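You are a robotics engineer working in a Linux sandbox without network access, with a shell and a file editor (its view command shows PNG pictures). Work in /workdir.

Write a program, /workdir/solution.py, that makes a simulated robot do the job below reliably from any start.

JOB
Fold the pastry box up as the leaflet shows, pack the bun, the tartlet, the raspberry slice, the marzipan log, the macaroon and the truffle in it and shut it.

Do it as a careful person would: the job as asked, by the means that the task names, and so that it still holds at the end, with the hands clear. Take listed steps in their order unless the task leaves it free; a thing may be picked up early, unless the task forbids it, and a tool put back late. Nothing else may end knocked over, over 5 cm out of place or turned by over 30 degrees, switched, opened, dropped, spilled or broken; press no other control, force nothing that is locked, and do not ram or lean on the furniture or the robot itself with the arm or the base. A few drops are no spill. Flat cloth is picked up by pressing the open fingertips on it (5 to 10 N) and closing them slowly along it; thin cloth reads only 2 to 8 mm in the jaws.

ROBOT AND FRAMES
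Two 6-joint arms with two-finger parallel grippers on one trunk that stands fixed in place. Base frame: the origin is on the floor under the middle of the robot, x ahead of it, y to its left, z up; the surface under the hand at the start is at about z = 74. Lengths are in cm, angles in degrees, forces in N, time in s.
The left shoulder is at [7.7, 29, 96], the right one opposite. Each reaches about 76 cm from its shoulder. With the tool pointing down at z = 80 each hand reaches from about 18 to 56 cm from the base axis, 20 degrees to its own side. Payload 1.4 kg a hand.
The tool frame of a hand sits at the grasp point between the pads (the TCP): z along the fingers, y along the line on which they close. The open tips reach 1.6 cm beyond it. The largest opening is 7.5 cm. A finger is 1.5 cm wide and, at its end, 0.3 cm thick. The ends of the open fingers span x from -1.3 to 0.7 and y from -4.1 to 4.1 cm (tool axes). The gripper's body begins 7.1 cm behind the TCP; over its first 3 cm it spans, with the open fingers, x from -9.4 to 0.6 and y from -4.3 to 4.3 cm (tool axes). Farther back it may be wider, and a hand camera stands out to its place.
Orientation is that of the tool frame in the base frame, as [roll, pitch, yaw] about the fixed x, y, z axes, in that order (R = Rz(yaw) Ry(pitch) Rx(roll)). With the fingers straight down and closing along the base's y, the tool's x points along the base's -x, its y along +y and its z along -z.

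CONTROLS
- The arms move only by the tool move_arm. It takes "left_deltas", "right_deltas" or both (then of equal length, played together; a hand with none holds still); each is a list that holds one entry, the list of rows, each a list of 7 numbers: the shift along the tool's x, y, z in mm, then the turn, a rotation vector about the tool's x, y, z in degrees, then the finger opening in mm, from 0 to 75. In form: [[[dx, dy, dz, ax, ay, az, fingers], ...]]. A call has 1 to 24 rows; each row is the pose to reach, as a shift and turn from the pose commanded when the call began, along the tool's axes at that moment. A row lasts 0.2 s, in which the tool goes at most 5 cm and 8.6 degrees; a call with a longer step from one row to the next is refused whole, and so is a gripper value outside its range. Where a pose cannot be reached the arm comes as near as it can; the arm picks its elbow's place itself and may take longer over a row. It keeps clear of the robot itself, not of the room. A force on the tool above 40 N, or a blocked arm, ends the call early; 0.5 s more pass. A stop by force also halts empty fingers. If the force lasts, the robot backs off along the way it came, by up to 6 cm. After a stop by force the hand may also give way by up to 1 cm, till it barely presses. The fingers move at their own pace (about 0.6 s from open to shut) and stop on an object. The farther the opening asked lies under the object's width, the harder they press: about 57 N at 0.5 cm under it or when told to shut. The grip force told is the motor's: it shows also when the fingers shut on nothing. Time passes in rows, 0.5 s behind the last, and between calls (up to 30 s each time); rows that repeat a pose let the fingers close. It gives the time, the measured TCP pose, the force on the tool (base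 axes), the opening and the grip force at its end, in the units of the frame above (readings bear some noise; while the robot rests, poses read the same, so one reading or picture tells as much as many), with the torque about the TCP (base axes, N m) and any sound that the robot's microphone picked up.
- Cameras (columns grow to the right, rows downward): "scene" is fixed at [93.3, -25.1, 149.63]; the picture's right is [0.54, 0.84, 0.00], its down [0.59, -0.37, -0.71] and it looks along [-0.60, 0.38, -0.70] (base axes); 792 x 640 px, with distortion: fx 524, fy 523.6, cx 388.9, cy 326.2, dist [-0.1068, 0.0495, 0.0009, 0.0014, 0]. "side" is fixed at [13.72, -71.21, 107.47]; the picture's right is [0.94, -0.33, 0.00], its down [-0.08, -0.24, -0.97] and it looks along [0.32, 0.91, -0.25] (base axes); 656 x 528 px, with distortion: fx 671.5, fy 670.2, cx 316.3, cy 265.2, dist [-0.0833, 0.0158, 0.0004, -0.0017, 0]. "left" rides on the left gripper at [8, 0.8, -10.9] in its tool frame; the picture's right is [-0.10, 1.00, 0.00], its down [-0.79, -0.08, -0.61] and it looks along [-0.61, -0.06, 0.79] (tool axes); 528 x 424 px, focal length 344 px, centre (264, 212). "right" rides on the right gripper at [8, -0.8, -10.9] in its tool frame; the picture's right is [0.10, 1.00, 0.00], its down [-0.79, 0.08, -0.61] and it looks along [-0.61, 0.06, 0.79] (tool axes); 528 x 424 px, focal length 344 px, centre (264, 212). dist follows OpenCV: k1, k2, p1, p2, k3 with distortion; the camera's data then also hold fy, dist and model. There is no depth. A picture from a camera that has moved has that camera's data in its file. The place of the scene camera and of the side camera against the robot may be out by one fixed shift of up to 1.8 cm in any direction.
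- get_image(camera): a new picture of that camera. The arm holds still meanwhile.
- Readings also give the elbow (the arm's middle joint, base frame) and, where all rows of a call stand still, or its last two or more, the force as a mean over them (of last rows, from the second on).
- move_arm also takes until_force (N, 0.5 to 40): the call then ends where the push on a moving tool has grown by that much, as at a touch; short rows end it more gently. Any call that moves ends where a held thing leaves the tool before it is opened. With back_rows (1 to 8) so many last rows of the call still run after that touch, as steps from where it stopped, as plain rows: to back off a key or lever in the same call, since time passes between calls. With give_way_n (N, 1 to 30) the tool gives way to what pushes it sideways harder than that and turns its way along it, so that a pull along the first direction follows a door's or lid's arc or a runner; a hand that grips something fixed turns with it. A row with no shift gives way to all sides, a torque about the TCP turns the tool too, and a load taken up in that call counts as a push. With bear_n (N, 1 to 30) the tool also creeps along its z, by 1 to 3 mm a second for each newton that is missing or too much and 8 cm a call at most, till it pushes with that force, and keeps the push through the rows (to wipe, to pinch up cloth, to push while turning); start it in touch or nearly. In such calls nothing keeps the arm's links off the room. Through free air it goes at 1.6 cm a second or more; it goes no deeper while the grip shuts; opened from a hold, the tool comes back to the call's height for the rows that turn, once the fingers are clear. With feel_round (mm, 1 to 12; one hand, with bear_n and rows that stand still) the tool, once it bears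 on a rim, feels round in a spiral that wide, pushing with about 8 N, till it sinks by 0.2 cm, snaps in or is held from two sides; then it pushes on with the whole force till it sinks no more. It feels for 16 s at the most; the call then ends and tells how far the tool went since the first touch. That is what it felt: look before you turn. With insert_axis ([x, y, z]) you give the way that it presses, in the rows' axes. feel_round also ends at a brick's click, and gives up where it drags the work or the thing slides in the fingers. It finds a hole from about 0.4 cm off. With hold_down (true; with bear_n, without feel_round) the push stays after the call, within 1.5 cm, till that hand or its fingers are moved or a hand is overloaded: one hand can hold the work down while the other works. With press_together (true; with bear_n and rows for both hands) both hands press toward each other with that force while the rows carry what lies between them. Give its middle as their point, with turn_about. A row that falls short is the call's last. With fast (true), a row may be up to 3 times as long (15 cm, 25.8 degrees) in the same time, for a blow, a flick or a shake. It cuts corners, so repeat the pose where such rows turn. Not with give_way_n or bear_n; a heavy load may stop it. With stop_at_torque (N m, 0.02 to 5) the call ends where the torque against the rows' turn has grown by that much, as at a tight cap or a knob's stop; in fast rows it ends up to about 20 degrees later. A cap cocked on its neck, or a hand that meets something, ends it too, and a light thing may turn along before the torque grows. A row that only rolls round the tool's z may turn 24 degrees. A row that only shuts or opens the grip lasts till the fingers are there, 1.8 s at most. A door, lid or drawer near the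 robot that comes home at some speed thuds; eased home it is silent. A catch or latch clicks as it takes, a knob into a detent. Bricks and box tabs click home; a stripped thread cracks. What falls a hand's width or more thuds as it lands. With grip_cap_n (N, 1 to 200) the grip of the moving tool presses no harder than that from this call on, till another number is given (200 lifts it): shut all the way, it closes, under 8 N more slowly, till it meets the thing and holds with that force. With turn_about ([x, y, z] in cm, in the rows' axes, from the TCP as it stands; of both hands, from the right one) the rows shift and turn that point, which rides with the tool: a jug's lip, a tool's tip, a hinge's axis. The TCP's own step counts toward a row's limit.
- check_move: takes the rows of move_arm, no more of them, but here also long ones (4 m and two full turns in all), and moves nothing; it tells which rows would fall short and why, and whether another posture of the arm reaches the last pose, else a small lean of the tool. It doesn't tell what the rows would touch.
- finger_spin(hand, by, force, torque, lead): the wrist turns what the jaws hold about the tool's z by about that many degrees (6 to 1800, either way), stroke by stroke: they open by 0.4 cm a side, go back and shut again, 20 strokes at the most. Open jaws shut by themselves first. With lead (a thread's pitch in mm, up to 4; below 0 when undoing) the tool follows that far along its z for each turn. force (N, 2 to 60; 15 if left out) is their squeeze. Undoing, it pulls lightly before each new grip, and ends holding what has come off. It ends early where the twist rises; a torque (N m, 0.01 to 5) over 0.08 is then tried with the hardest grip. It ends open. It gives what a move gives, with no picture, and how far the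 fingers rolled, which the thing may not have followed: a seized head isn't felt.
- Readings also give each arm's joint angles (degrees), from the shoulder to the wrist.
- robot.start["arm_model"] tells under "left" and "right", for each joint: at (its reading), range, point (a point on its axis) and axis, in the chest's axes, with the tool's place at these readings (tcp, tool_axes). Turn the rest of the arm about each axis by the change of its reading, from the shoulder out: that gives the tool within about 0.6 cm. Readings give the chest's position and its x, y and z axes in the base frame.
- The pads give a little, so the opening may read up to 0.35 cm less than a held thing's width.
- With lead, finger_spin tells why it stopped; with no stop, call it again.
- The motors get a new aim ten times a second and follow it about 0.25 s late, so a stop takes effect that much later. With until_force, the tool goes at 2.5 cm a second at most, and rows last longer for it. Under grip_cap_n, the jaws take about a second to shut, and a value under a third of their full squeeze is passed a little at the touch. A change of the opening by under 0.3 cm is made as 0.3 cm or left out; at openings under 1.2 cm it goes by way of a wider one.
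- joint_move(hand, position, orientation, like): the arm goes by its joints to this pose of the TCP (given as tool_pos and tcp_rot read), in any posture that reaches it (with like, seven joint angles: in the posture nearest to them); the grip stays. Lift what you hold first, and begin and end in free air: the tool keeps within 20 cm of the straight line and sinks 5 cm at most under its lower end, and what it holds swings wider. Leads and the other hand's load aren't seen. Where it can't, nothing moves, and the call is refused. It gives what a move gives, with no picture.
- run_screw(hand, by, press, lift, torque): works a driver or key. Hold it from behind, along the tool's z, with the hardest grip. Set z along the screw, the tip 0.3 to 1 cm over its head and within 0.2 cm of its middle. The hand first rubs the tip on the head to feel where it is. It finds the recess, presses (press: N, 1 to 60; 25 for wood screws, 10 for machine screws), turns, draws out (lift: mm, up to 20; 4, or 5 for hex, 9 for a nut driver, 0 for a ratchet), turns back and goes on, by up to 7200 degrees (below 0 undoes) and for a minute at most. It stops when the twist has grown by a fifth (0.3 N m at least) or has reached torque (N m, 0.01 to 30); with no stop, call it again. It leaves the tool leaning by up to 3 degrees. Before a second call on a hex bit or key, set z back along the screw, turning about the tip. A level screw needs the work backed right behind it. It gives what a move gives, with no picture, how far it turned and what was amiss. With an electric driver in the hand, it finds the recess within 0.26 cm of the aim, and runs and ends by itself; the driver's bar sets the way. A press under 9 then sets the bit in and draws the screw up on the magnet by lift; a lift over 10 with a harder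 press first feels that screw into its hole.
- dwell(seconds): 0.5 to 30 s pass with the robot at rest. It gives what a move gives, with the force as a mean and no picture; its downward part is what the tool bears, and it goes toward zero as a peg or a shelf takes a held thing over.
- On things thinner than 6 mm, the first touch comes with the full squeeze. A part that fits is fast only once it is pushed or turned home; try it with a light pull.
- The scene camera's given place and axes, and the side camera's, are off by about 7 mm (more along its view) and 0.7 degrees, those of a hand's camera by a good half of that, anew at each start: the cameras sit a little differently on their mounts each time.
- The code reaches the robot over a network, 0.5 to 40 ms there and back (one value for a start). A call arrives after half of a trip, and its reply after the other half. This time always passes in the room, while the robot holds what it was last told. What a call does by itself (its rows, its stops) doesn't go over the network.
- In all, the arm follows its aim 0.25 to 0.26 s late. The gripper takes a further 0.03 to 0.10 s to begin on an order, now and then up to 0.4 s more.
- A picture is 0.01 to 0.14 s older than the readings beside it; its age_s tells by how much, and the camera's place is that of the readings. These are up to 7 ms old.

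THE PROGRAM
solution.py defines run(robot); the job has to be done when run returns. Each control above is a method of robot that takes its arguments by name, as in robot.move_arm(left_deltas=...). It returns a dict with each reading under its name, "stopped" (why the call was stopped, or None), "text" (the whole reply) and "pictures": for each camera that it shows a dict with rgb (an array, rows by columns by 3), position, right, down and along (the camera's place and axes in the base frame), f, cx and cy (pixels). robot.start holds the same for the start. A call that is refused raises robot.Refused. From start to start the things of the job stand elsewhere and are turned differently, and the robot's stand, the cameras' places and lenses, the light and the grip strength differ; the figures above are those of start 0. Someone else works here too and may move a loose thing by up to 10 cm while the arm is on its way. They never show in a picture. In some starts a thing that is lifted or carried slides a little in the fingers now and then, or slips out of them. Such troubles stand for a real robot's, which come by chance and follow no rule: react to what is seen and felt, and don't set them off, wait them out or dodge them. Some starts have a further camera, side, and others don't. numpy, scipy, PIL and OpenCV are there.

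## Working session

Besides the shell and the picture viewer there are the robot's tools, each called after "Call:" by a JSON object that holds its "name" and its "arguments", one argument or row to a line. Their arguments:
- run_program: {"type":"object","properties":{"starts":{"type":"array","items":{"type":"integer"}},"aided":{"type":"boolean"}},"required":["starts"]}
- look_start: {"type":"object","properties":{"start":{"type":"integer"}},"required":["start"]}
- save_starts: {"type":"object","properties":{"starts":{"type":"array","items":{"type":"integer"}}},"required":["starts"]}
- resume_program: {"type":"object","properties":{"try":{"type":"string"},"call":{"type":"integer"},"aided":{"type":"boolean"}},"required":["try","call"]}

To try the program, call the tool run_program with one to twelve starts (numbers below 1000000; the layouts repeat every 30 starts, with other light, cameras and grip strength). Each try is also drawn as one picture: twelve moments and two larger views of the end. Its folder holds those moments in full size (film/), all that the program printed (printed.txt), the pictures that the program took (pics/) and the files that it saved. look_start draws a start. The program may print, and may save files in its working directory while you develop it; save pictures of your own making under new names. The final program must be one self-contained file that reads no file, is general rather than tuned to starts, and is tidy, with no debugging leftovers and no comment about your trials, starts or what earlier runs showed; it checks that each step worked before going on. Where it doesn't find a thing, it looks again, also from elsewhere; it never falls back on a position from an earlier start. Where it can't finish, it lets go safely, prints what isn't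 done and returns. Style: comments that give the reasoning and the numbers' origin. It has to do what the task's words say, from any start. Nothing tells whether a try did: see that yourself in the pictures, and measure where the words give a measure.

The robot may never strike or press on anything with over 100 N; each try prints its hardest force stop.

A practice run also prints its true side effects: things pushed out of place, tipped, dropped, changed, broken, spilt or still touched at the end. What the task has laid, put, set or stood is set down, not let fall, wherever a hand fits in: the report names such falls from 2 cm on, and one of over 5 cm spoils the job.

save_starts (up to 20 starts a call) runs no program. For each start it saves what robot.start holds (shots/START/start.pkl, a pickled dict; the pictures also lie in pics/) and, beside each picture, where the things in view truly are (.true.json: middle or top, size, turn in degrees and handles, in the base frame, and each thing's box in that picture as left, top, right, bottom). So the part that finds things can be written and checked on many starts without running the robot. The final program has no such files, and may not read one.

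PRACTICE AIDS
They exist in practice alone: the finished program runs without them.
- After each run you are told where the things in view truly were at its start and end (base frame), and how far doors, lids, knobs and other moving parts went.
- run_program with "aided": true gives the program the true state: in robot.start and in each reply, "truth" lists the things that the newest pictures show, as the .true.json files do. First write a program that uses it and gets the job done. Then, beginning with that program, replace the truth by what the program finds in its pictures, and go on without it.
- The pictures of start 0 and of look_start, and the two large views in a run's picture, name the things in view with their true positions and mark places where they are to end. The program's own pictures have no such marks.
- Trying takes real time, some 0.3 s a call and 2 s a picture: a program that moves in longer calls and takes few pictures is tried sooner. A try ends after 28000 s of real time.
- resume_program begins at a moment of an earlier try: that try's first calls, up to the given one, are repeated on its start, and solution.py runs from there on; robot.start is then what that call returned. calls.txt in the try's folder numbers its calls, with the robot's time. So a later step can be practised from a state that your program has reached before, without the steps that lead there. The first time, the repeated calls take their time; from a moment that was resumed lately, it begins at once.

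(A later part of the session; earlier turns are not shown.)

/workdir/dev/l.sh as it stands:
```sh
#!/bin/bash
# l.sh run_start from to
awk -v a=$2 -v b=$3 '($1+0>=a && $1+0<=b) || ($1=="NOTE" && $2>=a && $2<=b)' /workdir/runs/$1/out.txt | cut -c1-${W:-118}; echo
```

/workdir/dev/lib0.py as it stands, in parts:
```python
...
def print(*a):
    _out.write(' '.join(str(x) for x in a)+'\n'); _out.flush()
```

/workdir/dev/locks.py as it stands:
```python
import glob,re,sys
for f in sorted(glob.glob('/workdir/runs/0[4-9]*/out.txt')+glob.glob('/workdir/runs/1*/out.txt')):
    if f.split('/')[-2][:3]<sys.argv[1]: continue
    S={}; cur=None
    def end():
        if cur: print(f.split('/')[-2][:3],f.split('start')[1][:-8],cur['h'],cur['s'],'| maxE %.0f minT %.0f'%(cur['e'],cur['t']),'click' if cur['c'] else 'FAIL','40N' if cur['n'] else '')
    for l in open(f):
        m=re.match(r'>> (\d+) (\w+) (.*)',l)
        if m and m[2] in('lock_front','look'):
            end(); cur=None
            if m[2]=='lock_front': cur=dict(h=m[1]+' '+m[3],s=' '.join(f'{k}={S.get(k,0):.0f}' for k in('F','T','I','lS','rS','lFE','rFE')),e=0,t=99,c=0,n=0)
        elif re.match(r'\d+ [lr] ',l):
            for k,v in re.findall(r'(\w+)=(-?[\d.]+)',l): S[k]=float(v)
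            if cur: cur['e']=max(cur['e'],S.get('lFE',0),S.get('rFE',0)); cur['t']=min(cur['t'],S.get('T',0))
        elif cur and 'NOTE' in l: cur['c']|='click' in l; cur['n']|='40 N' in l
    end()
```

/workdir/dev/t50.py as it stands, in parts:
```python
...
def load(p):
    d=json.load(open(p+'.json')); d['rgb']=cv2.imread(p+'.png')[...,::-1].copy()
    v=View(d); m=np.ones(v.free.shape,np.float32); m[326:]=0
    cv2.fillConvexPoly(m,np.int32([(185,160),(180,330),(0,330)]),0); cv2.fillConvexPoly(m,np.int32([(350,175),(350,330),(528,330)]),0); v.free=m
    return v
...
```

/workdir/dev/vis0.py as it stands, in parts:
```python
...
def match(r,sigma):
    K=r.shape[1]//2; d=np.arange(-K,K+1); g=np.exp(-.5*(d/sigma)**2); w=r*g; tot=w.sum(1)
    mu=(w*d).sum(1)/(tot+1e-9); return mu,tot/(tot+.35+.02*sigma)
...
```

```bash
cd /workdir; W=150 bash dev/l.sh 116_start4035 340 360; grep -n ">> " runs/116_start4035/out.txt | sed -n 20,60p | cut -c1-150; python dev/locks.py 085
```

```text
341 l -2.2,2.0,2.24 z0,-28 o0.00 g44 f-1,-1,3
342 l -2.6,1.8,1.92 z-0,-28 o0.00 g44 f1,0,-1
343 l -2.3,2.4,0.11 z0,-27 o0.00 g44 f-2,1,21
344 r -0.1,-11.4,10.36 z30,38 o7.50 g0 f3,1,2
346 r -0.2,-11.6,7.51 z30,39 o7.50 g0 f-3,-3,2
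347 r -0.3,-9.6,4.53 z29,39 o7.50 g0 f-3,-5,3
348 r -0.2,-6.3,6.32 z30,48 o7.50 g0 f-1,-5,4 F=91 rFE=99 lFE=99
349 r -0.2,-6.5,5.64 z30,48 o6.83 g1 f1,-2,0 rFE=98 lFE=98
350 r -0.8,-6.1,3.27 z29,27 o5.46 g0 f0,-3,3 T=88.6 I=7 lS=90
351 r -0.9,-6.2,2.45 z28,18 o4.69 g1 f-2,-4,5 F=90 T=98.1 I=16 rFE=95 lS=92 lFE=95
352 r -1.6,-6.2,2.84 z27,35 o6.06 g4 f3,3,-1 F=77 T=94.7 I=10 rFE=89 lS=90 lFE=89
353 r -1.7,-6.3,2.52 z26,26 o5.58 g2 f-6,-8,6 F=69 T=79.7 I=27 lS=89
354 r -1.7,-6.4,1.72 z26,16 o4.92 g15 f-3,-7,7 T=75.7 I=40 rFE=94 lS=90 lFE=94
355 r -1.8,-6.3,0.27 z26,3 o4.37 g28 f0,-3,5 F=81 T=13 I=107.8 rFE=89 lS=87 lFE=89
356 r -1.8,-6.3,0.24 z26,2 o4.12 g53 f3,2,6 F=84 T=-1 I=119.9
357 r -1.9,-6.4,0.15 z26,1 o4.12 g53 f-7,-11,8 @37.8,22.4,2.4 t0
358 r -1.4,-6.5,0.44 z27,2 o4.09 g51 f5,11,-5 F=83
359 r -0.4,-6.9,6.66 z30,7 o6.00 g0 f-4,-6,-0 F=52 T=20 I=69.3 lS=82
360 r -16.0,-67.2,21.74 z-0,-0 o0.00 g42 f3,-1,1 F=51

124:>> 132 overfold H9,0f-1 5 35 141
136:>> 146 look @46.2,22.6,-93 err 0.1,-0.2,-0.1 rS=82/82 s0.86
137:>> 146 overfold H-9,0f1 5 58 141
148:>> 159 look @46.0,22.0,-93 err 0.1,0.0,-0.0 lS=82/82 s0.90
150:>> comfort -3.28
151:>> plan 1.12
152:>> 159 slide H9,0f-1 [37. 24. -3.] 62
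166:>> 175 look @37.4,23.6,-3 err 0.0,0.0,-0.1 s0.92
179:>> mis [1.5 0.5 0.5 0.4 0.8 0.4 0.7 0.9 0.2]
180:>> mis [1.5 0.5 0.5 0.5 0.8 0.4 0.7 0.9 0.2]
181:>> mis [1.5 0.5 0.5 0.5 0.8 0.4 0.7 0.9 0.2]
182:>> mis [1.5 0.5 0.5 0.5 0.8 0.4 0.7 0.9 0.2]
183:>> 196 cal right True [-0.   0.1  0.1 -2.1 -1.5  0.  -1.  -0.   0.2]
185:>> 196 hold_down right (-1, 0, -16.5, -45)
191:>> 202 fold_ear right back ear -1
200:>> 211 fold_ear left back ear 1
208:>> 219 fold_ear left front ear 1
217:>> 228 fold_ear right front ear -1
232:>> 244 look @37.5,23.6,-3 err -0.0,-0.1,-0.5 rFE=92/88 rBE=91/91 lFE=88/88 lBE=91/90 s0.92
235:>> 245 scoop_hook (Hinge(point=(np.float64(-9.15), np.float64(0.0), np.float64(0.0)), out=(-1, 0, 0), flip=1, skew=0), np.float64(88.4130084111966
245:>> 256 hold_down left (-1, 0, -11.2, 24)
258:>> 270 look @38.0,23.8,-3 err -0.0,-0.0,-0.0 T=47/47 s0.88
259:>> 270 overfold H-2,-13f-1 5 47 118
272:>> 285 look @38.0,24.3,-2 err -0.1,-0.1,-0.6 T=63/63 s0.88
274:>> comfort -0.43
275:>> plan 1.21
276:>> 285 slide H-9,0f1 [37. 22.  1.] 7
288:>> 299 look @37.6,22.5,2 err -0.0,0.1,0.2 s0.91
289:>> 299 hold_down left (-1, 0, 2, 28)
294:>> 304 lift_front (-1, 30)
306:>> 318 look @37.6,22.4,1 err -0.2,0.0,0.1 F=25/25 T=57/57 I=2/-0 s0.90
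307:>> 318 hold_down left (-1, 0, 2, 28)
312:>> 323 raise_front (-1, 30)
325:>> 338 look @37.7,22.2,1 err -0.1,-0.1,0.1 F=47/46 T=57/57 I=-3/-0 s0.93
326:>> 338 hold_down left (-1, 0, 2, 28)
331:>> 343 lock_front (-1, 30)
352:>> 366 look @37.6,22.2,2 err -0.1,-0.1,-0.5 F=49/51 T=72/20 I=14/69 s0.93
353:>> 366 hold_down left (-1, 0, 2, 28)
358:>> 371 lock_front (-1, 30)
377:>> 392 look @37.6,22.2,2 err -0.1,-0.1,-0.6 F=49/51 T=72/20 I=14/69 s0.92
378:>> 392 hold_down left (-1, 0, 2, 28)
085 66 337 (-1, 30) F=46 T=59 I=0 lS=83 rS=82 lFE=88 rFE=89 | maxE 98 minT 58 click 
086 70 314 (-1, 30) F=48 T=60 I=1 lS=82 rS=82 lFE=88 rFE=88 | maxE 100 minT 57 click 
096 2010 362 (-1, 30) F=46 T=61 I=0 lS=82 rS=82 lFE=88 rFE=88 | maxE 98 minT 58 click 
096 2012 352 (-1, 30) F=47 T=56 I=-0 lS=80 rS=82 lFE=88 rFE=89 | maxE 104 minT 56 FAIL 40N
096 2012 382 (-1, 30) F=52 T=63 I=27 lS=80 rS=82 lFE=88 rFE=89 | maxE 107 minT 54 click 
096 2012 424 (-1, 30) F=90 T=80 I=99 lS=88 rS=89 lFE=90 rFE=90 | maxE 90 minT 80 FAIL 
096 2012 464 (-1, 30) F=90 T=80 I=99 lS=88 rS=89 lFE=90 rFE=90 | maxE 90 minT 80 FAIL 
096 2012 495 (-1, 30) F=90 T=81 I=98 lS=88 rS=89 lFE=90 rFE=90 | maxE 90 minT 81 FAIL 
096 2012 526 (-1, 30) F=90 T=82 I=98 lS=88 rS=89 lFE=90 rFE=90 | maxE 90 minT 82 FAIL 
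096 2012 557 (-1, 30) F=90 T=82 I=97 lS=88 rS=89 lFE=90 rFE=90 | maxE 90 minT 82 FAIL 
096 2012 588 (-1, 30) F=90 T=82 I=97 lS=89 rS=89 lFE=90 rFE=90 | maxE 90 minT 82 FAIL 
096 2012 619 (-1, 30) F=90 T=82 I=97 lS=89 rS=89 lFE=90 rFE=90 | maxE 90 minT 82 FAIL 
096 2014 348 (-1, 30) F=46 T=61 I=1 lS=82 rS=82 lFE=88 rFE=89 | maxE 104 minT 59 click 
096 2016 308 (-1, 30) F=46 T=60 I=1 lS=82 rS=82 lFE=88 rFE=88 | maxE 99 minT 56 click 
096 2017 320 (-1, 22) F=47 T=60 I=1 lS=81 rS=82 lFE=88 rFE=88 | maxE 104 minT 58 click 
096 2018 323 (-1, 30) F=47 T=58 I=0 lS=83 rS=82 lFE=88 rFE=88 | maxE 98 minT 57 click 
096 2021 321 (-1, 30) F=42 T=62 I=1 lS=81 rS=83 lFE=88 rFE=89 | maxE 103 minT 61 click 
096 2022 353 (-1, 30) F=46 T=59 I=-0 lS=80 rS=82 lFE=88 rFE=89 | maxE 105 minT 59 click 
096 2023 417 (-1, 30) F=46 T=60 I=0 lS=81 rS=83 lFE=89 rFE=89 | maxE 104 minT 59 click 
096 2024 313 (-1, 30) F=47 T=61 I=1 lS=82 rS=82 lFE=88 rFE=89 | maxE 98 minT 58 click 
096 2025 355 (-1, 30) F=46 T=56 I=-0 lS=80 rS=83 lFE=88 rFE=89 | maxE 103 minT 56 click 
099 2012 315 (-1, 30) F=46 T=60 I=1 lS=78 rS=83 lFE=88 rFE=89 | maxE 109 minT 48 FAIL 
099 2012 344 (-1, 22) F=52 T=63 I=1 lS=78 rS=83 lFE=88 rFE=89 | maxE 108 minT 57 click 
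099 2014 358 (-1, 30) F=47 T=60 I=1 lS=82 rS=82 lFE=88 rFE=88 | maxE 98 minT 58 click 
099 2018 308 (-1, 30) F=46 T=61 I=1 lS=82 rS=82 lFE=88 rFE=88 | maxE 99 minT 58 click 
099 2019 351 (-1, 22) F=47 T=60 I=1 lS=82 rS=82 lFE=88 rFE=89 | maxE 97 minT 58 click 
099 2026 374 (-1, 30) F=47 T=58 I=-0 lS=83 rS=83 lFE=88 rFE=89 | maxE 100 minT 58 click 
099 2028 376 (-1, 30) F=46 T=61 I=0 lS=82 rS=82 lFE=88 rFE=89 | maxE 98 minT 56 click 
099 2030 420 (-1, 30) F=46 T=56 I=-0 lS=81 rS=82 lFE=88 rFE=89 | maxE 98 minT 55 click 
099 2032 333 (-1, 30) F=47 T=61 I=1 lS=81 rS=83 lFE=88 rFE=88 | maxE 101 minT 57 click 
099 2033 346 (-1, 30) F=46 T=61 I=1 lS=83 rS=83 lFE=88 rFE=89 | maxE 99 minT 58 click 
099 2036 408 (-1, 30) F=46 T=54 I=-0 lS=82 rS=83 lFE=88 rFE=88 | maxE 98 minT 54 click 
099 2039 372 (-1, 30) F=46 T=61 I=0 lS=81 rS=83 lFE=88 rFE=88 | maxE 102 minT 57 click 
101 3004 337 (-1, 30) F=46 T=62 I=1 lS=82 rS=83 lFE=88 rFE=89 | maxE 98 minT 60 click 
101 3006 296 (-1, 30) F=47 T=60 I=0 lS=82 rS=82 lFE=88 rFE=89 | maxE 99 minT 57 click 
101 3012 398 (-1, 30) F=45 T=62 I=1 lS=81 rS=83 lFE=88 rFE=88 | maxE 103 minT 59 click 
101 3017 352 (-1, 30) F=47 T=60 I=0 lS=80 rS=83 lFE=88 rFE=89 | maxE 104 minT 57 click 
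101 3019 347 (-1, 30) F=46 T=60 I=1 lS=80 rS=81 lFE=88 rFE=89 | maxE 105 minT 56 click 
101 3027 386 (-1, 30) F=45 T=61 I=1 lS=80 rS=83 lFE=88 rFE=89 | maxE 105 minT 58 click 
116 4022 335 (-1, 30) F=46 T=61 I=1 lS=81 rS=83 lFE=88 rFE=88 | maxE 103 minT 58 click 
116 4027 302 (-1, 30) F=46 T=60 I=1 lS=83 rS=83 lFE=88 rFE=89 | maxE 98 minT 60 click 
116 4034 361 (-1, 30) F=46 T=61 I=0 lS=80 rS=83 lFE=88 rFE=88 | maxE 104 minT 57 click 
116 4035 343 (-1, 30) F=46 T=57 I=-0 lS=82 rS=82 lFE=88 rFE=88 | maxE 99 minT -1 FAIL 
116 4035 371 (-1, 30) F=51 T=20 I=69 lS=82 rS=82 lFE=89 rFE=89 | maxE 98 minT 1 FAIL 
116 4035 397 (-1, 30) F=52 T=20 I=69 lS=82 rS=82 lFE=88 rFE=89 | maxE 98 minT 0 FAIL 
116 4035 424 (-1, 30) F=52 T=21 I=69 lS=82 rS=82 lFE=88 rFE=89 | maxE 89 minT 21 FAIL 
116 4035 439 (-1, 30) F=52 T=21 I=69 lS=82 rS=82 lFE=88 rFE=89 | maxE 97 minT 1 FAIL 
116 4035 465 (-1, 30) F=52 T=20 I=69 lS=82 rS=82 lFE=88 rFE=88 | maxE 93 minT 4 FAIL 
116 4035 496 (-1, 30) F=52 T=24 I=69 lS=82 rS=82 lFE=87 rFE=88 | maxE 93 minT -3 FAIL 
116 4035 520 (-1, 30) F=52 T=19 I=70 lS=82 rS=82 lFE=88 rFE=88 | maxE 92 minT 2 FAIL 
116 4035 550 (-1, 30) F=52 T=19 I=70 lS=82 rS=82 lFE=88 rFE=88 | maxE 97 minT 0 FAIL 
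116 4035 576 (-1, 30) F=52 T=19 I=70 lS=82 rS=82 lFE=88 rFE=89 | maxE 100 minT -0 FAIL 
116 4036 341 (-1, 30) F=47 T=61 I=1 lS=82 rS=83 lFE=88 rFE=89 | maxE 98 minT 59 click 
116 4038 399 (-1, 30) F=45 T=58 I=0 lS=80 rS=82 lFE=88 rFE=88 | maxE 104 minT 56 click 
116 4039 435 (-1, 30) F=47 T=61 I=1 lS=82 rS=83 lFE=88 rFE=89 | maxE 98 minT 60 click 
```

```bash
cd /workdir; cat dev/wrap.py | head -120; cat dev/xlib.py | head -60; cat src/20_model.py | sed -n 1,146p
```

```text
# ================= dev only =================
import zlib, pickle, base64, time, traceback
np.set_printoptions(precision=2, suppress=True, linewidth=200)
_out=open('out.txt','w')
def say(*a):
    _out.write(' '.join(str(x) for x in a)+'\n'); _out.flush()
SHORT={'front wall':'F','wall top':'T','inner wall':'I','back wall':'B','lid':'L','lid flap':'LF','right side':'rS','left side':'lS','right front ear':'rFE','left front ear':'lFE','right back ear':'rBE','left back ear':'lBE','right lid wing':'rW','left lid wing':'lW'}
class Logged:
    def __init__(s,robot,n0=0):
        s.r=robot; s.start=robot.start; s.Refused=robot.Refused; s.n=n0; s.log=[]; s.T={}; s.shown={}; s.job=None; s.marks={}; s.offset=np.zeros(3); s.verbose=True; s.sides=['left']; s.see(robot.start)
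    def see(s,rep):
        t=rep.get('truth') or []
        for x in (t if isinstance(t,list) else t['things']): s.T[x['name']]=x
    def __getattr__(s,name):
        def call(**k):
            rep=getattr(s.r,name)(**k); s.n+=1; s.see(rep); j=s.job
            st=None if j is None or getattr(j,'box',None) is None else dict(place=j.box.place.copy(),angles=dict(j.box.angles),cal=[j.left.calibration.copy(),j.right.calibration.copy()],arms=[{k:getattr(a,k) for k in('calibration','aim','aim_opening','sure')} for a in(j.left,j.right)])
            s.log.append((s.n,name,k,dict(rep),st,dict(s.T)))
            if name=='move_arm': s.sides=[h for h in('left','right') if h+'_deltas' in k]
            if name not in('get_image','check_move'):
                odd=[l for l in rep['text'].split('\n') if l and not l.startswith(('t:','left_','right_','chest','left joints allow','right joints allow','stops so far'))]
                if odd: say('   NOTE',s.n,' | '.join(odd)[:170])
                if s.verbose and j is not None and getattr(j,'box',None) is not None:
                    pass
                    for h in getattr(s,'sides',['left']):
                        arm=getattr(j,h); arm.read(rep); s.line(arm,rep)
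            return rep
        return call
    def box(s):
        t=s.T['pastry box']; b=Box(np.r_[t['centre'][:2],t['yaw']]+s.offset)
        for n in NAMES[1:]: b.angles[n]=s.T.get('pastry box '+n,{}).get('now',0.)
        return b
    def line(s,arm,rep):
        b=s.box() if 'pastry box' in s.T else s.job.box; tip,R=arm.pose(); p=(tip-b.origin)@b.R; ch=[]
        if 'pastry box' in s.T:
            for n in NAMES[1:]:
                if abs(b.angles[n]-s.shown.get(n,0))>.7: ch.append(f'{SHORT[n]}={b.angles[n]:.{int(n in("wall top","inner wall") and b.angles[n]>65)}f}'); s.shown[n]=b.angles[n]
            t=s.T['pastry box']; pl=np.r_[b.place,t['tilt']]
            if np.abs(pl-s.shown.get('pl',0)).max()>.25: ch.append('@%.1f,%.1f,%.1f t%.0f'%tuple(pl)); s.shown['pl']=pl
        z=b.R.T@R[:,2]; f=b.R.T@np.array(rep.get(arm.side+'_mean force',arm.force))
        say(f"{s.n} {arm.side[0]} {p[0]:.1f},{p[1]:.1f},{p[2]:.2f} z{np.degrees(np.arcsin(z[0])):.0f},{np.degrees(np.arcsin(z[1])):.0f} o{arm.opening:.2f} g{arm.grip:.0f} f{f[0]:.0f},{f[1]:.0f},{f[2]:.0f}",*ch)
    def mark(s,name):
        j=s.job; say('== MARK',name,s.n)
        s.marks[name]=(s.n,pickle.dumps(dict(T=s.T,offset=s.offset,arms=[{k:getattr(a,k) for k in('calibration','aim','aim_opening','sure')} for a in(j.left,j.right)],box=(j.box.place,j.box.angles),extra=dict(mount=j.mount,ground=zlib.compress(pickle.dumps(j.ground.__dict__)),pastries=getattr(j,'pastries',None) and {k:tuple(v) for k,v in j.pastries.items()}))))
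def run(robot):
    r=Logged(robot,RESUME[0] if RESUME else 0); job=(Job if 'Job' in globals() else Body)(r); r.job=job
    if RESUME:
        d=pickle.loads(base64.b64decode(RESUME[1])); r.T={**d['T'],**r.T}; r.offset=d.get('offset',np.zeros(3))
        for a,x in zip((job.left,job.right),d['arms']): a.__dict__.update(x)
        job.box=Box(*d['box']); job.mount=d['extra']['mount']; job.ground=Ground.__new__(Ground); job.ground.__dict__.update(pickle.loads(zlib.decompress(d['extra']['ground'])))
        r.marks['resumed']=(RESUME[0],base64.b64decode(RESUME[1]))
    try: main(job)
    except GiveUp as e: say('!! GiveUp',e)
    except Exception: say('!!'+traceback.format_exc()[-900:])
    finally: say('END',r.n,r.log[-1][3].get('t') if r.log else 0); pickle.dump(r.log,open('log.pkl','wb')); pickle.dump(r.marks,open('marks.pkl','wb'))
# tracing of the real program
def _trace(owner,name,after=None,before=None):
    f=owner[name] if isinstance(owner,dict) else getattr(owner,name)
    def g(*a,**k):
        if before: before(*a,**k)
        try: out=f(*a,**k)
        except Trouble as e:
            if before: say('>> Trouble in',name,str(e)[:110])
            raise
        if after: after(out,*a,**k)
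        return out
    if isinstance(owner,dict): owner[name]=g
    else: setattr(owner,name,g)
def _short(a): return ' '.join((f'H{x.point[0]:.0f},{x.point[1]:.0f}f{x.flip}' if isinstance(x,Hinge) else f'{x:.0f}' if isinstance(x,float) else x.side if isinstance(x,Arm) else str(x)) for x in a)
for _n in('pinch_up','overfold','flatten','fold_ear','hold_down','scoop_hook','lift_front','raise_front','lock_front','lift_lid','raise_back','shut_lid'):
    _trace(globals(),_n,before=lambda job,*a,_n=_n,**k: say('>>',job.robot.n,_n,_short(a)))
_LAST=[None]
_trace(globals(),'make_out',after=lambda out,*a: _LAST.__setitem__(0,out))
def _looked(out,job,*g):
    r=job.robot; names=[n for x in g for n in x[-1]]; f=_LAST[0]
    if 'pastry box' not in r.T: return say('>>',r.n,'look',job.box.place,*[f'{SHORT[n]}={job.box.angles[n]:.0f}' for n in names],f's{f.support:.2f}')
    b=r.box(); e=job.box.place-b.place; e[2]=wrap(e[2])
    say('>>',r.n,'look @%.1f,%.1f,%.0f err %.1f,%.1f,%.1f'%(*job.box.place,*e),*[f'{SHORT[n]}={job.box.angles[n]:.0f}/{b.angles[n]:.0f}' for n in NAMES[1:] if n in names or abs(job.box.angles[n]-b.angles[n])>6],f's{f.support:.2f}')
    if 'wall top' in names and len(names)==1: b.angles['wall top']+=b.angles['inner wall']
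    if TRUE_ANGLES: job.box.angles.update({n:b.angles[n] for n in names})
_trace(Job,'look',after=_looked)
_trace(Job,'slide',before=lambda job,h,a,path: say('>>',job.robot.n,'slide',_short([h]),path[-1].round(0),len(path)))
_trace(globals(),'plan_slide',after=lambda out,*a: say('>> plan %.2f'%out[0]))
_trace(globals(),'comfort',after=lambda out,g,b,p,n: len(p)==1 and out[0][0]<.55 and say('>> comfort %.2f'%out[0][0]))
_trace(Job,'calibrate',after=lambda out,job,arm,*d: say('>>',job.robot.n,'cal',arm.side,bool(out),arm.calibration[:9].round(1)))
_trace(globals(),'solve_calibration',after=lambda out,arm,s,*a: say('>> mis',out[2].round(1)))
_trace(Job,'approach',before=lambda *a: None)
def _bear(out,job):
    r=job.robot
    if 'pastry box' in r.T: r.offset=job.box.place-r.box().place; r.offset[2]=wrap(r.offset[2])
    say('>> bearings',job.box.place,r.offset,'edge',job.ground.edge)
_trace(Job,'get_bearings',after=_bear)
def _true(job,n):
    t=job.robot.T.get(n); return None if t is None else np.r_[t['centre'][:2]+job.robot.offset[:2],t['foot_top_z'][0],t['yaw']]
def _perr(job,n,p):
    t=_true(job,n)
    if t is None or p is None: return ''
    e=p-t; e[3]=wrap(2*e[3])/2*(n in LONG); k=job.robot.T[n]['tilt']
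    return ('e%.1f,%.1f'%tuple(e[:2]) if abs(e[:2]).max()>.65 else '')+(' z%.1f'%e[2] if abs(e[2])>.25 else '')+(' a%.0f'%e[3] if abs(e[3])>10 else '')+(' tilt%d'%k if k>5 else '')
_trace(Job,'locate',after=lambda out,job,n,**k: say('>> P',job.robot.n,n[:3],'?' if out is None else ('in ' if job.box.holds(out[:3]) else '')+_perr(job,n,out)))
_trace(globals(),'choose_grip',after=lambda out,job,n,p: say('>> grip %.2f'%out[0],out[1] and np.round(out[1]),out[2]) or out[0]<.6 and say('>> P grip%.1f'%out[0]))
_trace(globals(),'pick_up',after=lambda out,job,n,w: say('>> P pick',_perr(job,n,out),'o%.1f'%job.right.opening),before=lambda *a:None)
_trace(globals(),'carry',before=lambda *a:None)
_trace(globals(),'set_down',before=lambda *a:None)
_trace(Job,'box_has_stayed',after=lambda out,job: out or say('>> P BOX MOVED'))
TRUE_ANGLES=False
STAGES=dict(bearings=lambda j:j.get_bearings(),sides=lambda j:j.fold_sides(),rcal=lambda j:j.calibrate_right(),ears=lambda j:j.fold_ears(),hook=lambda j:j.crease_hook(),front=lambda j:j.fold_front(),
  wings=lambda j:[j.fold_flap(n,86) for n in('left lid wing','right lid wing')],flap=lambda j:j.fold_flap('lid flap',74),back=lambda j:j.fold_back(),pack=lambda j:[j.pack(n) for n in PASTRIES]+[j.pack_strays()],shut=lambda j:j.shut())
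def stages(job,a,b):
    k=list(STAGES)
    for n in k[k.index(a):k.index(b)+1]: STAGES[n](job); job.robot.mark(n)
_trace(globals(),'touch_down',after=lambda out,job,at: say('>> P touch %.2f'%(out-BOARD_TOP)))
# ----------------------------------------------------------------------------------------- the box

# The blank as measured in the hand cameras' pictures.  Its frame lies in the middle of the base,
# halfway through the 0.3 cm card, with y toward the lid.
HALF_CARD = 0.15
Panel = namedtuple("Panel", "parent crease outward outline")


def mirrored(points):
    return [(-x, y) for x, y in points[::-1]]


def symmetric(*points):
    return list(points) + mirrored(points)


PANELS = {
    "base": Panel(None, (0, 0), (0, 1), symmetric((9.15, -8.15), (9.15, 8.15))),
    "front wall": Panel("base", (0, -8.15), (0, -1), symmetric((9.27, -12.96), (9.27, -8.15))),
    "wall top": Panel("front wall", (0, -12.96), (0, -1), symmetric((8.85, -13.64), (8.85, -12.96))),
    "inner wall": Panel("wall top", (0, -13.64), (0, -1), symmetric((8.6, -18.33), (8.85, -13.64))),
    "back wall": Panel("base", (0, 8.15), (0, 1), symmetric((9.15, 8.15), (9.15, 12.95))),
    "lid": Panel("back wall", (0, 12.95), (0, 1), symmetric((8.67, 12.95), (8.67, 28.3))),
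    "lid flap": Panel("lid", (0, 28.3), (0, 1), symmetric((8.15, 28.3), (7.07, 32.27))),
}
for _name, _sign, _flip in (("right", 1, list), ("left", -1, mirrored)):
    PANELS[_name + " side"] = Panel("base", (9.15 * _sign, 0), (_sign, 0), _flip(
        [(9.15, -7.82), (13.95, -7.82), (13.95, 7.82), (9.15, 7.82)]))
    PANELS[_name + " front ear"] = Panel(_name + " side", (11.6 * _sign, -7.82), (0, -1), _flip(
        [(9.45, -7.82), (9.45, -13.82), (12.8, -13.82), (13.77, -11.8), (13.77, -7.82)]))
    PANELS[_name + " back ear"] = Panel(_name + " side", (11.6 * _sign, 7.82), (0, 1), _flip(
        [(13.77, 7.82), (13.77, 11.3), (12.8, 13.32), (9.45, 13.32), (9.45, 7.82)]))
    PANELS[_name + " lid wing"] = Panel("lid", (8.67 * _sign, 21.9), (_sign, 0), _flip(
        [(8.67, 13.6), (9.5, 13.75), (10.4, 14.5), (11.65, 15.95), (12.63, 17.9), (12.63, 25.95), (8.67, 27.65)]))
NAMES = list(PANELS)
CUT, CREASE, RIM, SLOT = range(4)      # the rim's two creases lie too close to be told apart while flat


def crease_of(name):
    """A point on a panel's crease, the direction into the panel and the axis that folds it up."""
    point, outward = (np.array([*v, 0.0]) for v in PANELS[name][1:3])
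    return point, outward, np.cross(outward, UP)


def carried_by(names):
    """These panels and all that hang on them."""
    carried = set(names)
    for name in NAMES:
        if PANELS[name].parent in carried:
            carried.add(name)
    return carried


def placements(angles):
    """Each panel's turn and shift from where it lies in the flat blank."""
    placed = {"base": (np.eye(3), np.zeros(3))}
    for name in NAMES[1:]:
        point, _, axis = crease_of(name)
        R, (parent_R, parent_t) = turn(axis, angles[name]), placed[PANELS[name].parent]
        placed[name] = parent_R @ R, parent_t + parent_R @ (point - R @ point)
    return tuple(np.array([placed[name][k] for name in NAMES]) for k in (0, 1))


def make_marks(spacing=0.6):
    """Points along all that shows as a line: cut edges, creases and the two slots."""
    def on_crease(name, q):
        point, outward, axis = (v[:2] for v in crease_of(name))
        along = np.array(PANELS[name].outline) @ axis
        return abs((q - point) @ outward) < 1e-6 and along.min() <= q @ axis <= along.max()

    lines = [(0, SLOT, (x - 1.6, -7.53), (x + 1.6, -7.53)) for x in (-5, 5)]
    for index, (name, panel) in enumerate(PANELS.items()):
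        for a, b in zip(panel.outline, panel.outline[1:] + panel.outline[:1]):
            middle = np.add(a, b) / 2
            if panel.parent and on_crease(name, middle):
                lines.append((index, RIM if name in ("wall top", "inner wall") else CREASE, a, b))
            elif not any(PANELS[other].parent == name and on_crease(other, middle) for other in NAMES):
                lines.append((index, CUT, a, b))
    rows = []
    for index, kind, a, b in lines:
        a, b = np.array([*a, 0.0]), np.array([*b, 0.0])
        count = int(np.linalg.norm(b - a) / spacing)
        rows += [[index, kind, *(a + (b - a) * (k + 0.5) / count), *unit(b - a)] for k in range(count)]
    rows = np.array(rows)
    return rows[:, 0].astype(int), rows[:, 1].astype(int), rows[:, 2:5], rows[:, 5:8]


def half_planes(outline):
    corners = np.array(outline)
    sides = np.roll(corners, -1, 0) - corners
    normals = np.c_[sides[:, 1], -sides[:, 0]] / np.linalg.norm(sides, axis=1)[:, None]
    return normals, (normals * corners).sum(1)


MARK_PANEL, MARK_KIND, MARK_POINT, MARK_ALONG = make_marks()
BOUNDS = [half_planes(panel.outline) for panel in PANELS.values()]


def ray_hits(eye, points, turns, shifts):
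    """At what share of the way from the eye to each point each panel is met (inf where it isn't)."""
    shares = np.full((len(NAMES), len(points)), np.inf)
    for index, (normals, limits) in enumerate(BOUNDS):
        start, ways = (eye - shifts[index]) @ turns[index], (points - eye) @ turns[index]
        share = -start[2] / np.where(abs(ways[:, 2]) < 1e-9, 1e-9, ways[:, 2])
        inside = ((start[:2] + share[:, None] * ways[:, :2]) @ normals.T - limits).max(1) < 0.05
        shares[index] = np.where(inside & (share > 0), share, np.inf)
    return shares


class Box:
    """Where the box is believed to be (x, y, yaw) and how far each crease is folded."""

    def __init__(self, place, angles=None):
        self.place = np.array(place, float)
        self.angles = dict(angles or dict.fromkeys(NAMES, 0.0))

    def copy(self):
        return Box(self.place, self.angles)

    @property
    def R(self):
        return turn(UP, self.place[2])

    @property
    def origin(self):
        return np.array([*self.place[:2], TABLE + HALF_CARD])

    def point(self, local):
        return self.origin + np.asarray(local, float) @ self.R.T

    def holds(self, points, half=(9.15, 8.15)):
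        """Whether points lie over the base."""
        return (abs((points - self.origin) @ self.R)[..., :2] < half).all(-1)

    def step(self, step):
        """A step given in the box's frame, in the base frame."""
        turned = lambda v: None if v is None else self.R @ v
        return Step(self.point(step.tip), self.R @ step.R, step.opening, turned(step.force),
                    None if step.at is None else self.point(step.at))

    def marks(self, points=MARK_POINT, panels=MARK_PANEL):
        """Points of the flat blank, where the folds have taken them (in the box's frame)."""
        turns, shifts = placements(self.angles)
        return np.einsum("nij,nj->ni", turns[panels], points) + shifts[panels]
```

```bash
cd /workdir; cat > dev/t76.py <<'E'
import glob,re,sys
for f in sorted(glob.glob('/workdir/runs/09[69]*/out.txt')+glob.glob('/workdir/runs/1*/out.txt')):
    S={}; cur=None; done=False
    for l in open(f):
        m=re.match(r'>> (\d+) (\w+) (.*)',l)
        if m and m[2]=='lock_front' and cur is None: cur=[]
        elif m and m[2]=='look' and cur is not None: break
        elif re.match(r'\d+ [lr] ',l):
            for k,v in re.findall(r'(\w+)=(-?[\d.]+)',l): S[k]=float(v)
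            if cur is not None and ' r ' in l:
                x,y,z=map(float,l.split()[2].split(',')); o=float(l.split()[4][1:]); g=l.split()[5][1:]
                if cur or (S.get('F',0)>85): cur.append(f"{y:.1f},{z:.1f} F{S['F']:.0f} {S['T']:.0f}+{S.get('I',0):.0f} E{max(S['lFE'],S['rFE']):.0f} g{g}")
    if cur: print(f.split('/')[-2][:3],f.split('start')[1][:-8],' |'.join(cur[3:8]))
E
python dev/t76.py
```

```text
096 2010 -6.0,2.9 F91 97+12 E95 g1 |-6.2,3.4 F84 91+5 E89 g1 |-6.0,3.1 F88 94+7 E94 g1 |-5.9,2.1 F91 98+22 E93 g0 |-6.2,1.2 F91 98+40 E93 g3
096 2012 -6.2,3.1 F91 92+12 E101 g1 |-6.4,3.4 F83 91+5 E89 g1 |-6.1,3.0 F89 93+7 E95 g1 |-6.1,2.3 F90 98+21 E93 g1 |-6.3,1.1 F90 98+43 E92 g3
096 2014 -5.9,3.0 F90 94+10 E99 g0 |-6.1,3.5 F81 88+5 E89 g1 |-5.9,3.3 F86 91+7 E93 g1 |-5.8,2.5 F91 97+16 E96 g2 |-6.0,0.8 F91 99+41 E93 g3
096 2016 -5.7,2.8 F91 98+13 E95 g1 |-5.9,3.2 F85 92+6 E89 g1 |-5.7,3.0 F88 94+8 E93 g1 |-5.7,2.4 F91 99+20 E93 g2 |-6.0,1.0 F91 99+42 E92 g3
096 2017 -6.0,3.0 F91 92+13 E101 g5 |-6.3,3.5 F82 90+5 E89 g0 |-6.0,3.4 F88 90+5 E96 g0 |-6.0,2.6 F91 97+16 E96 g3 |-6.2,2.5 F91 98+22 E94 g4
096 2018 -6.0,2.7 F91 98+13 E95 g1 |-6.2,3.1 F85 94+7 E89 g2 |-6.1,3.0 F85 94+12 E89 g2 |-5.9,2.1 F88 98+26 E89 g2 |-6.3,0.8 F88 98+43 E89 g3
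096 2021 -5.9,3.2 F90 94+8 E95 g1 |-5.8,2.5 F90 98+19 E93 g3 |-6.3,1.0 F90 98+44 E92 g3 |-6.1,0.8 F90 98+44 E92 g3 |-6.3,0.5 F90 98+48 E90 g27
096 2022 -6.1,3.3 F83 90+5 E89 g2 |-6.0,3.1 F87 95+8 E92 g1 |-6.2,2.0 F80 67+57 E89 g8 |-6.1,1.9 F80 67+57 E89 g8 |-6.4,0.4 F86 73+68 E89 g2
096 2023 -6.1,3.1 F91 92+12 E101 g2 |-6.3,3.3 F83 92+6 E91 g1 |-6.1,3.0 F89 94+7 E96 g0 |-6.1,2.3 F91 95+23 E96 g2 |-6.4,1.0 F91 98+43 E92 g3
096 2024 -6.0,2.7 F91 98+13 E96 g1 |-6.0,3.2 F84 91+5 E89 g1 |-5.9,3.0 F88 94+8 E93 g0 |-5.9,2.3 F91 99+20 E93 g2 |-6.3,0.4 F88 97+45 E90 g9
096 2025 -6.2,2.9 F90 93+16 E99 g1 |-6.4,3.1 F86 92+6 E89 g0 |-6.0,2.8 F88 96+8 E91 g0 |-6.0,2.0 F88 98+26 E91 g0 |-6.3,0.3 F88 98+45 E90 g2
099 2012 -6.1,3.5 F91 89+10 E108 g0 |-6.6,2.9 F53 63+1 E89 g0 |-6.6,2.2 F58 63+1 E89 g0 |-6.6,1.0 F65 63+1 E89 g1 |-6.4,0.5 F82 60+-0 E92 g25
099 2014 -6.0,2.8 F91 97+11 E95 g1 |-6.1,3.4 F83 90+4 E89 g1 |-5.9,3.2 F90 91+6 E95 g1 |-5.8,2.0 F89 98+27 E90 g2 |-6.0,0.4 F89 98+42 E90 g3
099 2018 -6.0,2.8 F91 98+13 E94 g1 |-6.2,3.3 F86 92+6 E89 g1 |-6.0,3.2 F88 95+7 E91 g1 |-6.0,2.4 F88 98+22 E90 g1 |-6.3,0.7 F88 96+43 E90 g2
099 2019 -6.0,2.5 F91 98+13 E96 g1 |-6.2,3.2 F83 90+5 E89 g1 |-5.9,3.1 F88 92+7 E94 g1 |-5.8,2.4 F91 98+17 E95 g2 |-6.1,0.9 F91 99+41 E92 g3
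099 2026 -6.1,2.6 F91 98+14 E95 g1 |-6.2,3.3 F85 92+5 E89 g1 |-6.1,3.0 F87 97+8 E89 g1 |-6.0,2.3 F88 98+25 E90 g2 |-6.2,0.8 F88 98+42 E90 g4
099 2028 -6.0,2.9 F90 97+12 E95 g2 |-6.1,3.3 F85 91+6 E89 g2 |-5.9,3.0 F90 93+8 E94 g2 |-5.9,2.5 F90 98+19 E94 g4 |-6.1,2.2 F90 98+30 E92 g2
099 2030 -6.0,2.5 F91 98+14 E95 g1 |-6.1,3.1 F85 91+7 E89 g0 |-6.1,2.8 F87 97+9 E90 g1 |-6.0,1.9 F88 97+27 E90 g1 |-6.3,0.4 F88 97+45 E90 g3
099 2032 -6.0,2.6 F90 97+12 E95 g1 |-6.1,3.3 F82 89+6 E89 g1 |-5.9,3.1 F88 90+7 E95 g0 |-5.9,2.3 F91 98+17 E95 g2 |-6.1,0.9 F91 99+43 E93 g3
099 2033 -5.9,2.6 F91 98+12 E95 g2 |-6.1,3.4 F82 89+5 E89 g2 |-5.9,3.2 F87 91+7 E94 g1 |-5.8,2.6 F91 98+15 E95 g2 |-6.1,1.5 F91 99+39 E93 g2
099 2036 -6.1,2.4 F91 99+15 E94 g1 |-6.2,2.9 F86 92+7 E89 g1 |-6.0,2.7 F87 97+10 E90 g1 |-6.1,1.9 F87 98+27 E90 g2 |-6.4,0.4 F88 98+44 E90 g3
099 2039 -6.1,2.8 F91 95+14 E98 g1 |-6.3,3.2 F85 92+6 E89 g2 |-6.1,3.0 F89 93+7 E94 g1 |-6.1,2.3 F90 98+20 E93 g2 |-6.3,1.4 F90 98+42 E92 g2
101 3004 -5.9,2.8 F90 98+14 E94 g2 |-6.1,3.4 F84 91+6 E89 g1 |-5.8,3.2 F89 94+7 E94 g0 |-5.8,2.4 F89 98+22 E92 g2 |-5.9,0.6 F89 98+43 E92 g3
101 3006 -5.8,2.4 F90 98+13 E95 g2 |-6.0,3.5 F82 86+5 E89 g1 |-5.7,3.2 F87 89+7 E94 g1 |-5.7,2.5 F91 98+14 E94 g2 |-5.9,1.4 F91 98+39 E93 g2
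101 3012 -6.1,3.2 F91 93+13 E100 g2 |-6.3,3.3 F86 93+6 E91 g1 |-6.1,3.2 F89 96+8 E94 g1 |-6.0,2.5 F91 99+20 E94 g2 |-6.5,1.2 F91 99+43 E92 g3
101 3017 -5.9,2.9 F90 94+11 E99 g2 |-6.1,3.2 F84 90+6 E89 g2 |-5.8,3.1 F90 91+7 E96 g1 |-5.8,2.3 F90 98+19 E93 g4 |-6.0,1.1 F90 98+40 E92 g4
101 3019 -6.2,3.2 F91 92+12 E102 g0 |-6.3,3.4 F83 90+5 E89 g1 |-6.1,3.1 F89 93+7 E94 g1 |-6.2,2.4 F91 99+19 E94 g2 |-6.4,1.1 F91 99+41 E93 g3
101 3027 -6.0,3.3 F91 91+12 E102 g0 |-6.2,3.4 F82 92+6 E90 g1 |-6.0,3.3 F86 94+7 E94 g1 |-5.9,2.6 F90 97+19 E95 g4 |-6.1,0.7 F90 98+42 E92 g4
116 4022 -6.0,3.0 F91 92+15 E100 g1 |-6.2,3.4 F83 90+6 E89 g1 |-6.0,3.1 F87 93+8 E93 g2 |-6.0,2.4 F91 99+18 E94 g2 |-6.2,1.2 F91 99+41 E93 g5
116 4027 -6.1,2.7 F91 97+12 E95 g1 |-6.2,3.4 F83 90+5 E89 g0 |-6.0,3.2 F89 91+6 E95 g0 |-6.0,2.4 F91 99+17 E94 g2 |-6.2,1.8 F91 99+37 E93 g2
116 4034 -6.0,3.1 F91 91+15 E101 g3 |-6.2,3.3 F83 92+6 E89 g2 |-6.0,3.2 F86 95+8 E90 g1 |-5.9,2.5 F91 99+18 E94 g2 |-6.2,1.4 F91 99+42 E93 g3
116 4035 -6.2,2.5 F90 98+16 E95 g1 |-6.2,2.8 F77 95+10 E89 g4 |-6.3,2.5 F69 80+27 E89 g2 |-6.4,1.7 F69 76+40 E94 g15 |-6.3,0.3 F81 13+108 E89 g28
116 4036 -6.0,2.9 F91 97+12 E95 g1 |-6.2,3.4 F84 91+5 E89 g1 |-6.0,3.1 F88 94+8 E93 g1 |-5.8,2.6 F90 98+17 E93 g1 |-6.1,1.1 F90 98+44 E93 g3
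116 4038 -6.0,3.0 F91 91+14 E102 g5 |-6.2,3.3 F83 91+6 E90 g1 |-6.1,3.1 F90 92+7 E97 g2 |-6.0,2.4 F91 98+19 E95 g2 |-6.1,0.2 F91 98+40 E92 g12
116 4039 -6.2,2.6 F91 98+17 E94 g1 |-6.3,3.0 F79 93+13 E89 g6 |-6.2,2.9 F79 87+23 E89 g7 |-6.1,1.4 F85 79+50 E89 g1 |-6.0,1.2 F85 79+50 E89 g1
```

```bash
cd /workdir; cat dev/t70.py; cat dev/t71.py; cat > dev/t77.py <<'E'
import sys,glob,pickle,numpy as np
# slice handling: per call rows, asked opening, read opening, grip
run=sys.argv[1]; a,b=map(int,sys.argv[2:4])
log=pickle.load(open(glob.glob(f'/workdir/runs/{run}*')[0]+'/log.pkl','rb'))
for n,name,k,rep,st,T in log:
    if a<=n<=b:
        if name=='move_arm' and 'right_deltas' in k:
            r=np.array(k['right_deltas'][0]); t=T.get('raspberry slice',{})
            print(n,len(r),'ask %.2f..%.2f'%(r[0,6]/10,r[-1,6]/10),'cap',k.get('grip_cap_n'),'o %.2f g %.1f'%(rep['right_opening'],rep['right_grasp_force']),'t%.1f'%rep['t'],np.round(t.get('foot_top_z',0),2),'tilt',t.get('tilt'),(rep['stopped'] or '')[:70])
        else: print(n,name,k.get('camera',''))
E
grep -n ">> P\|>> grip\|Trouble\|!!" runs/116_start4022/out.txt runs/116_start4036/out.txt | cut -d: -f3- | cut -c1-120
```

```text
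# every grip on a pastry: opening, force, what followed, where the pastry truly was against the believed tip
exec(open('/workdir/dev/off.py').read())
import pickle
out=[]
for d in sorted(sum([glob.glob(f'/workdir/runs/{a}_*') for a in sys.argv[1:]],[])):
    run=d.split('/')[-1]
    if not os.path.exists(d+'/log.pkl'): continue
    cache=d+'/grips.pkl'
    if os.path.exists(cache): out+=pickle.load(open(cache,'rb')); continue
    log=load(run); E={e[0]:e for e in log}; rows=[]
    picks=[e[0] for e in log if e[1]=='move_arm' and e[2].get('grip_cap_n',99)<7 and 'right_deltas' in e[2] and e[2]['right_deltas'][0][-1][6]<60]
    for p in picks:
        if p+1 not in E or 'right_tool_pos' not in E[p-1][3]: continue
        a=Arm('right',E[p][3]); a.calibration=E[p][4]['cal'][1]; tip,R=a.pose()
        T0,T1=E[p-1][5],E[p][5]
        name=min((k for k in PASTRIES if k in T0),key=lambda k:np.linalg.norm(np.array(T0[k]['centre'][:2])-tip[:2]))
        h=unit(-R[:,0]*[1,1,0]); c0=np.array(T0[name]['centre']); c1=np.array(T1[name]['centre'])
        nxt=[E[k] for k in range(p+1,p+9) if k in E and E[k][1]=='move_arm']
        seq=[(e[3]['right_opening'],e[3]['right_grasp_force'],e[3]['stopped'],e[5][name]['tilt'],e[5][name]['centre'][2]) for e in nxt]
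        rows.append(dict(run=run,p=p,name=name,cap=E[p][2]['grip_cap_n'],reach=np.linalg.norm((tip-a.foot)[:2]),lean=np.degrees(np.arcsin(R[:,2]@h)),push=(c1-c0)@h,side=(c1-c0)@R[:,1],
             ahead=(tip-c0)@h,z=tip[2]-T0[name]['foot_top_z'][0],o=E[p][3]['right_opening'],g=E[p][3]['right_grasp_force'],seq=seq,dt=E[p][3]['t']-E[p-1][3]['t'],foot=T1[name]['foot_top_z'][0]-T0[name]['foot_top_z'][0],cal=a.calibration,
             full=max(e[3].get('right_grasp_force',0) for e in log if e[1]=='move_arm')))
    pickle.dump(rows,open(cache,'wb')); out+=rows; del log,E
pickle.dump(out,open('/tmp/grips.pkl','wb'))
import pickle,sys
for r in pickle.load(open('/tmp/grips.pkl','rb')):
    if r['name'][:3] in sys.argv[1:]:
        s=r['seq']
        print(r['run'][:3],r['run'][-4:],r['p'],r['name'][:3],'cap%.1f'%r['cap'],'R%.0f l%.0f'%(r['reach'],r['lean']),'ah%.1f z%.2f'%(r['ahead'],r['z']),'push%.1f,%.1f'%(r['push'],r['side']),'dt%.1f'%r['dt'],'o%.2f g%.1f'%(r['o'],r['g']),'|',' '.join('%.2f/%.1f%s t%d'%(a,b,'!' if c else '',t) for a,b,c,t,z in s[:2]),'F%.0f'%r['full'])
>> P 610 bun 
>> grip 1.00 [10 22] (90, 22)
>> P touch -0.35
>> P pick  z-0.3 o4.4
>> P 631 bun in 
>> P 633 tar e-0.7,-0.7
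>> grip 1.00 [ 0 22] (90, 22)
>> P touch -0.32
>> P pick e-0.8,-0.3 z-0.3 o4.8
>> P BOX MOVED
>> P 665 tar 
>> grip 1.00 [ 0 22] (90, 22)
>> P touch -0.32
>> P pick e-0.7,-0.3 z-0.3 o4.8
>> P 684 tar in 
>> P 687 ras 
>> grip 0.98 [64. 22.] (90, 22)
>> P touch -0.34
>> P pick  z-0.3 o3.0
>> P 708 ras in 
>> P 711 mar e-0.8,-0.6
>> grip 0.97 [64. 26.] (80, 28)
>> P touch -0.33
>> P pick e-0.8,-0.6 z-0.3 o2.5
>> P 732 mar in 
>> P 734 mac 
>> grip 1.00 [30 34] (78, 34)
>> P touch -0.23
>> P pick  o3.6
>> P 755 mac in 
>> P 757 tru e-0.8,-0.4
>> grip 0.99 [40 34] (90, 34)
>> P touch -0.28
>> P pick e-0.8,-0.3 z-0.3 o3.1
>> P 778 tru in 
>> Trouble in pinch_up stopped in row 7 (left hand): the force on the tool passed its limit at 40 N (the readings are fr
>> P 664 bun 
>> grip 1.00 [40 22] (90, 22)
>> P touch -0.41
>> P pick  z-0.4 o4.4
>> P 684 bun in 
>> P 686 tar 
>> grip 1.00 [40 22] (90, 22)
>> P touch -0.32
>> P pick  z-0.3 o4.8
>> P 705 tar in 
>> P 707 ras e-0.3,-0.7
>> grip 0.98 [59. 22.] (90, 22)
>> P touch -0.47
>> P pick  z-0.5 o3.1
>> Trouble in carry stopped in row 21 (right hand): the held thing left the tool; the commanded pose is now the measured
>> Trouble in carry stopped in row 6 (right hand): the held thing left the tool; the commanded pose is now the measured 
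>> P 767 ras ?
!! GiveUp the raspberry slice can't be found
```

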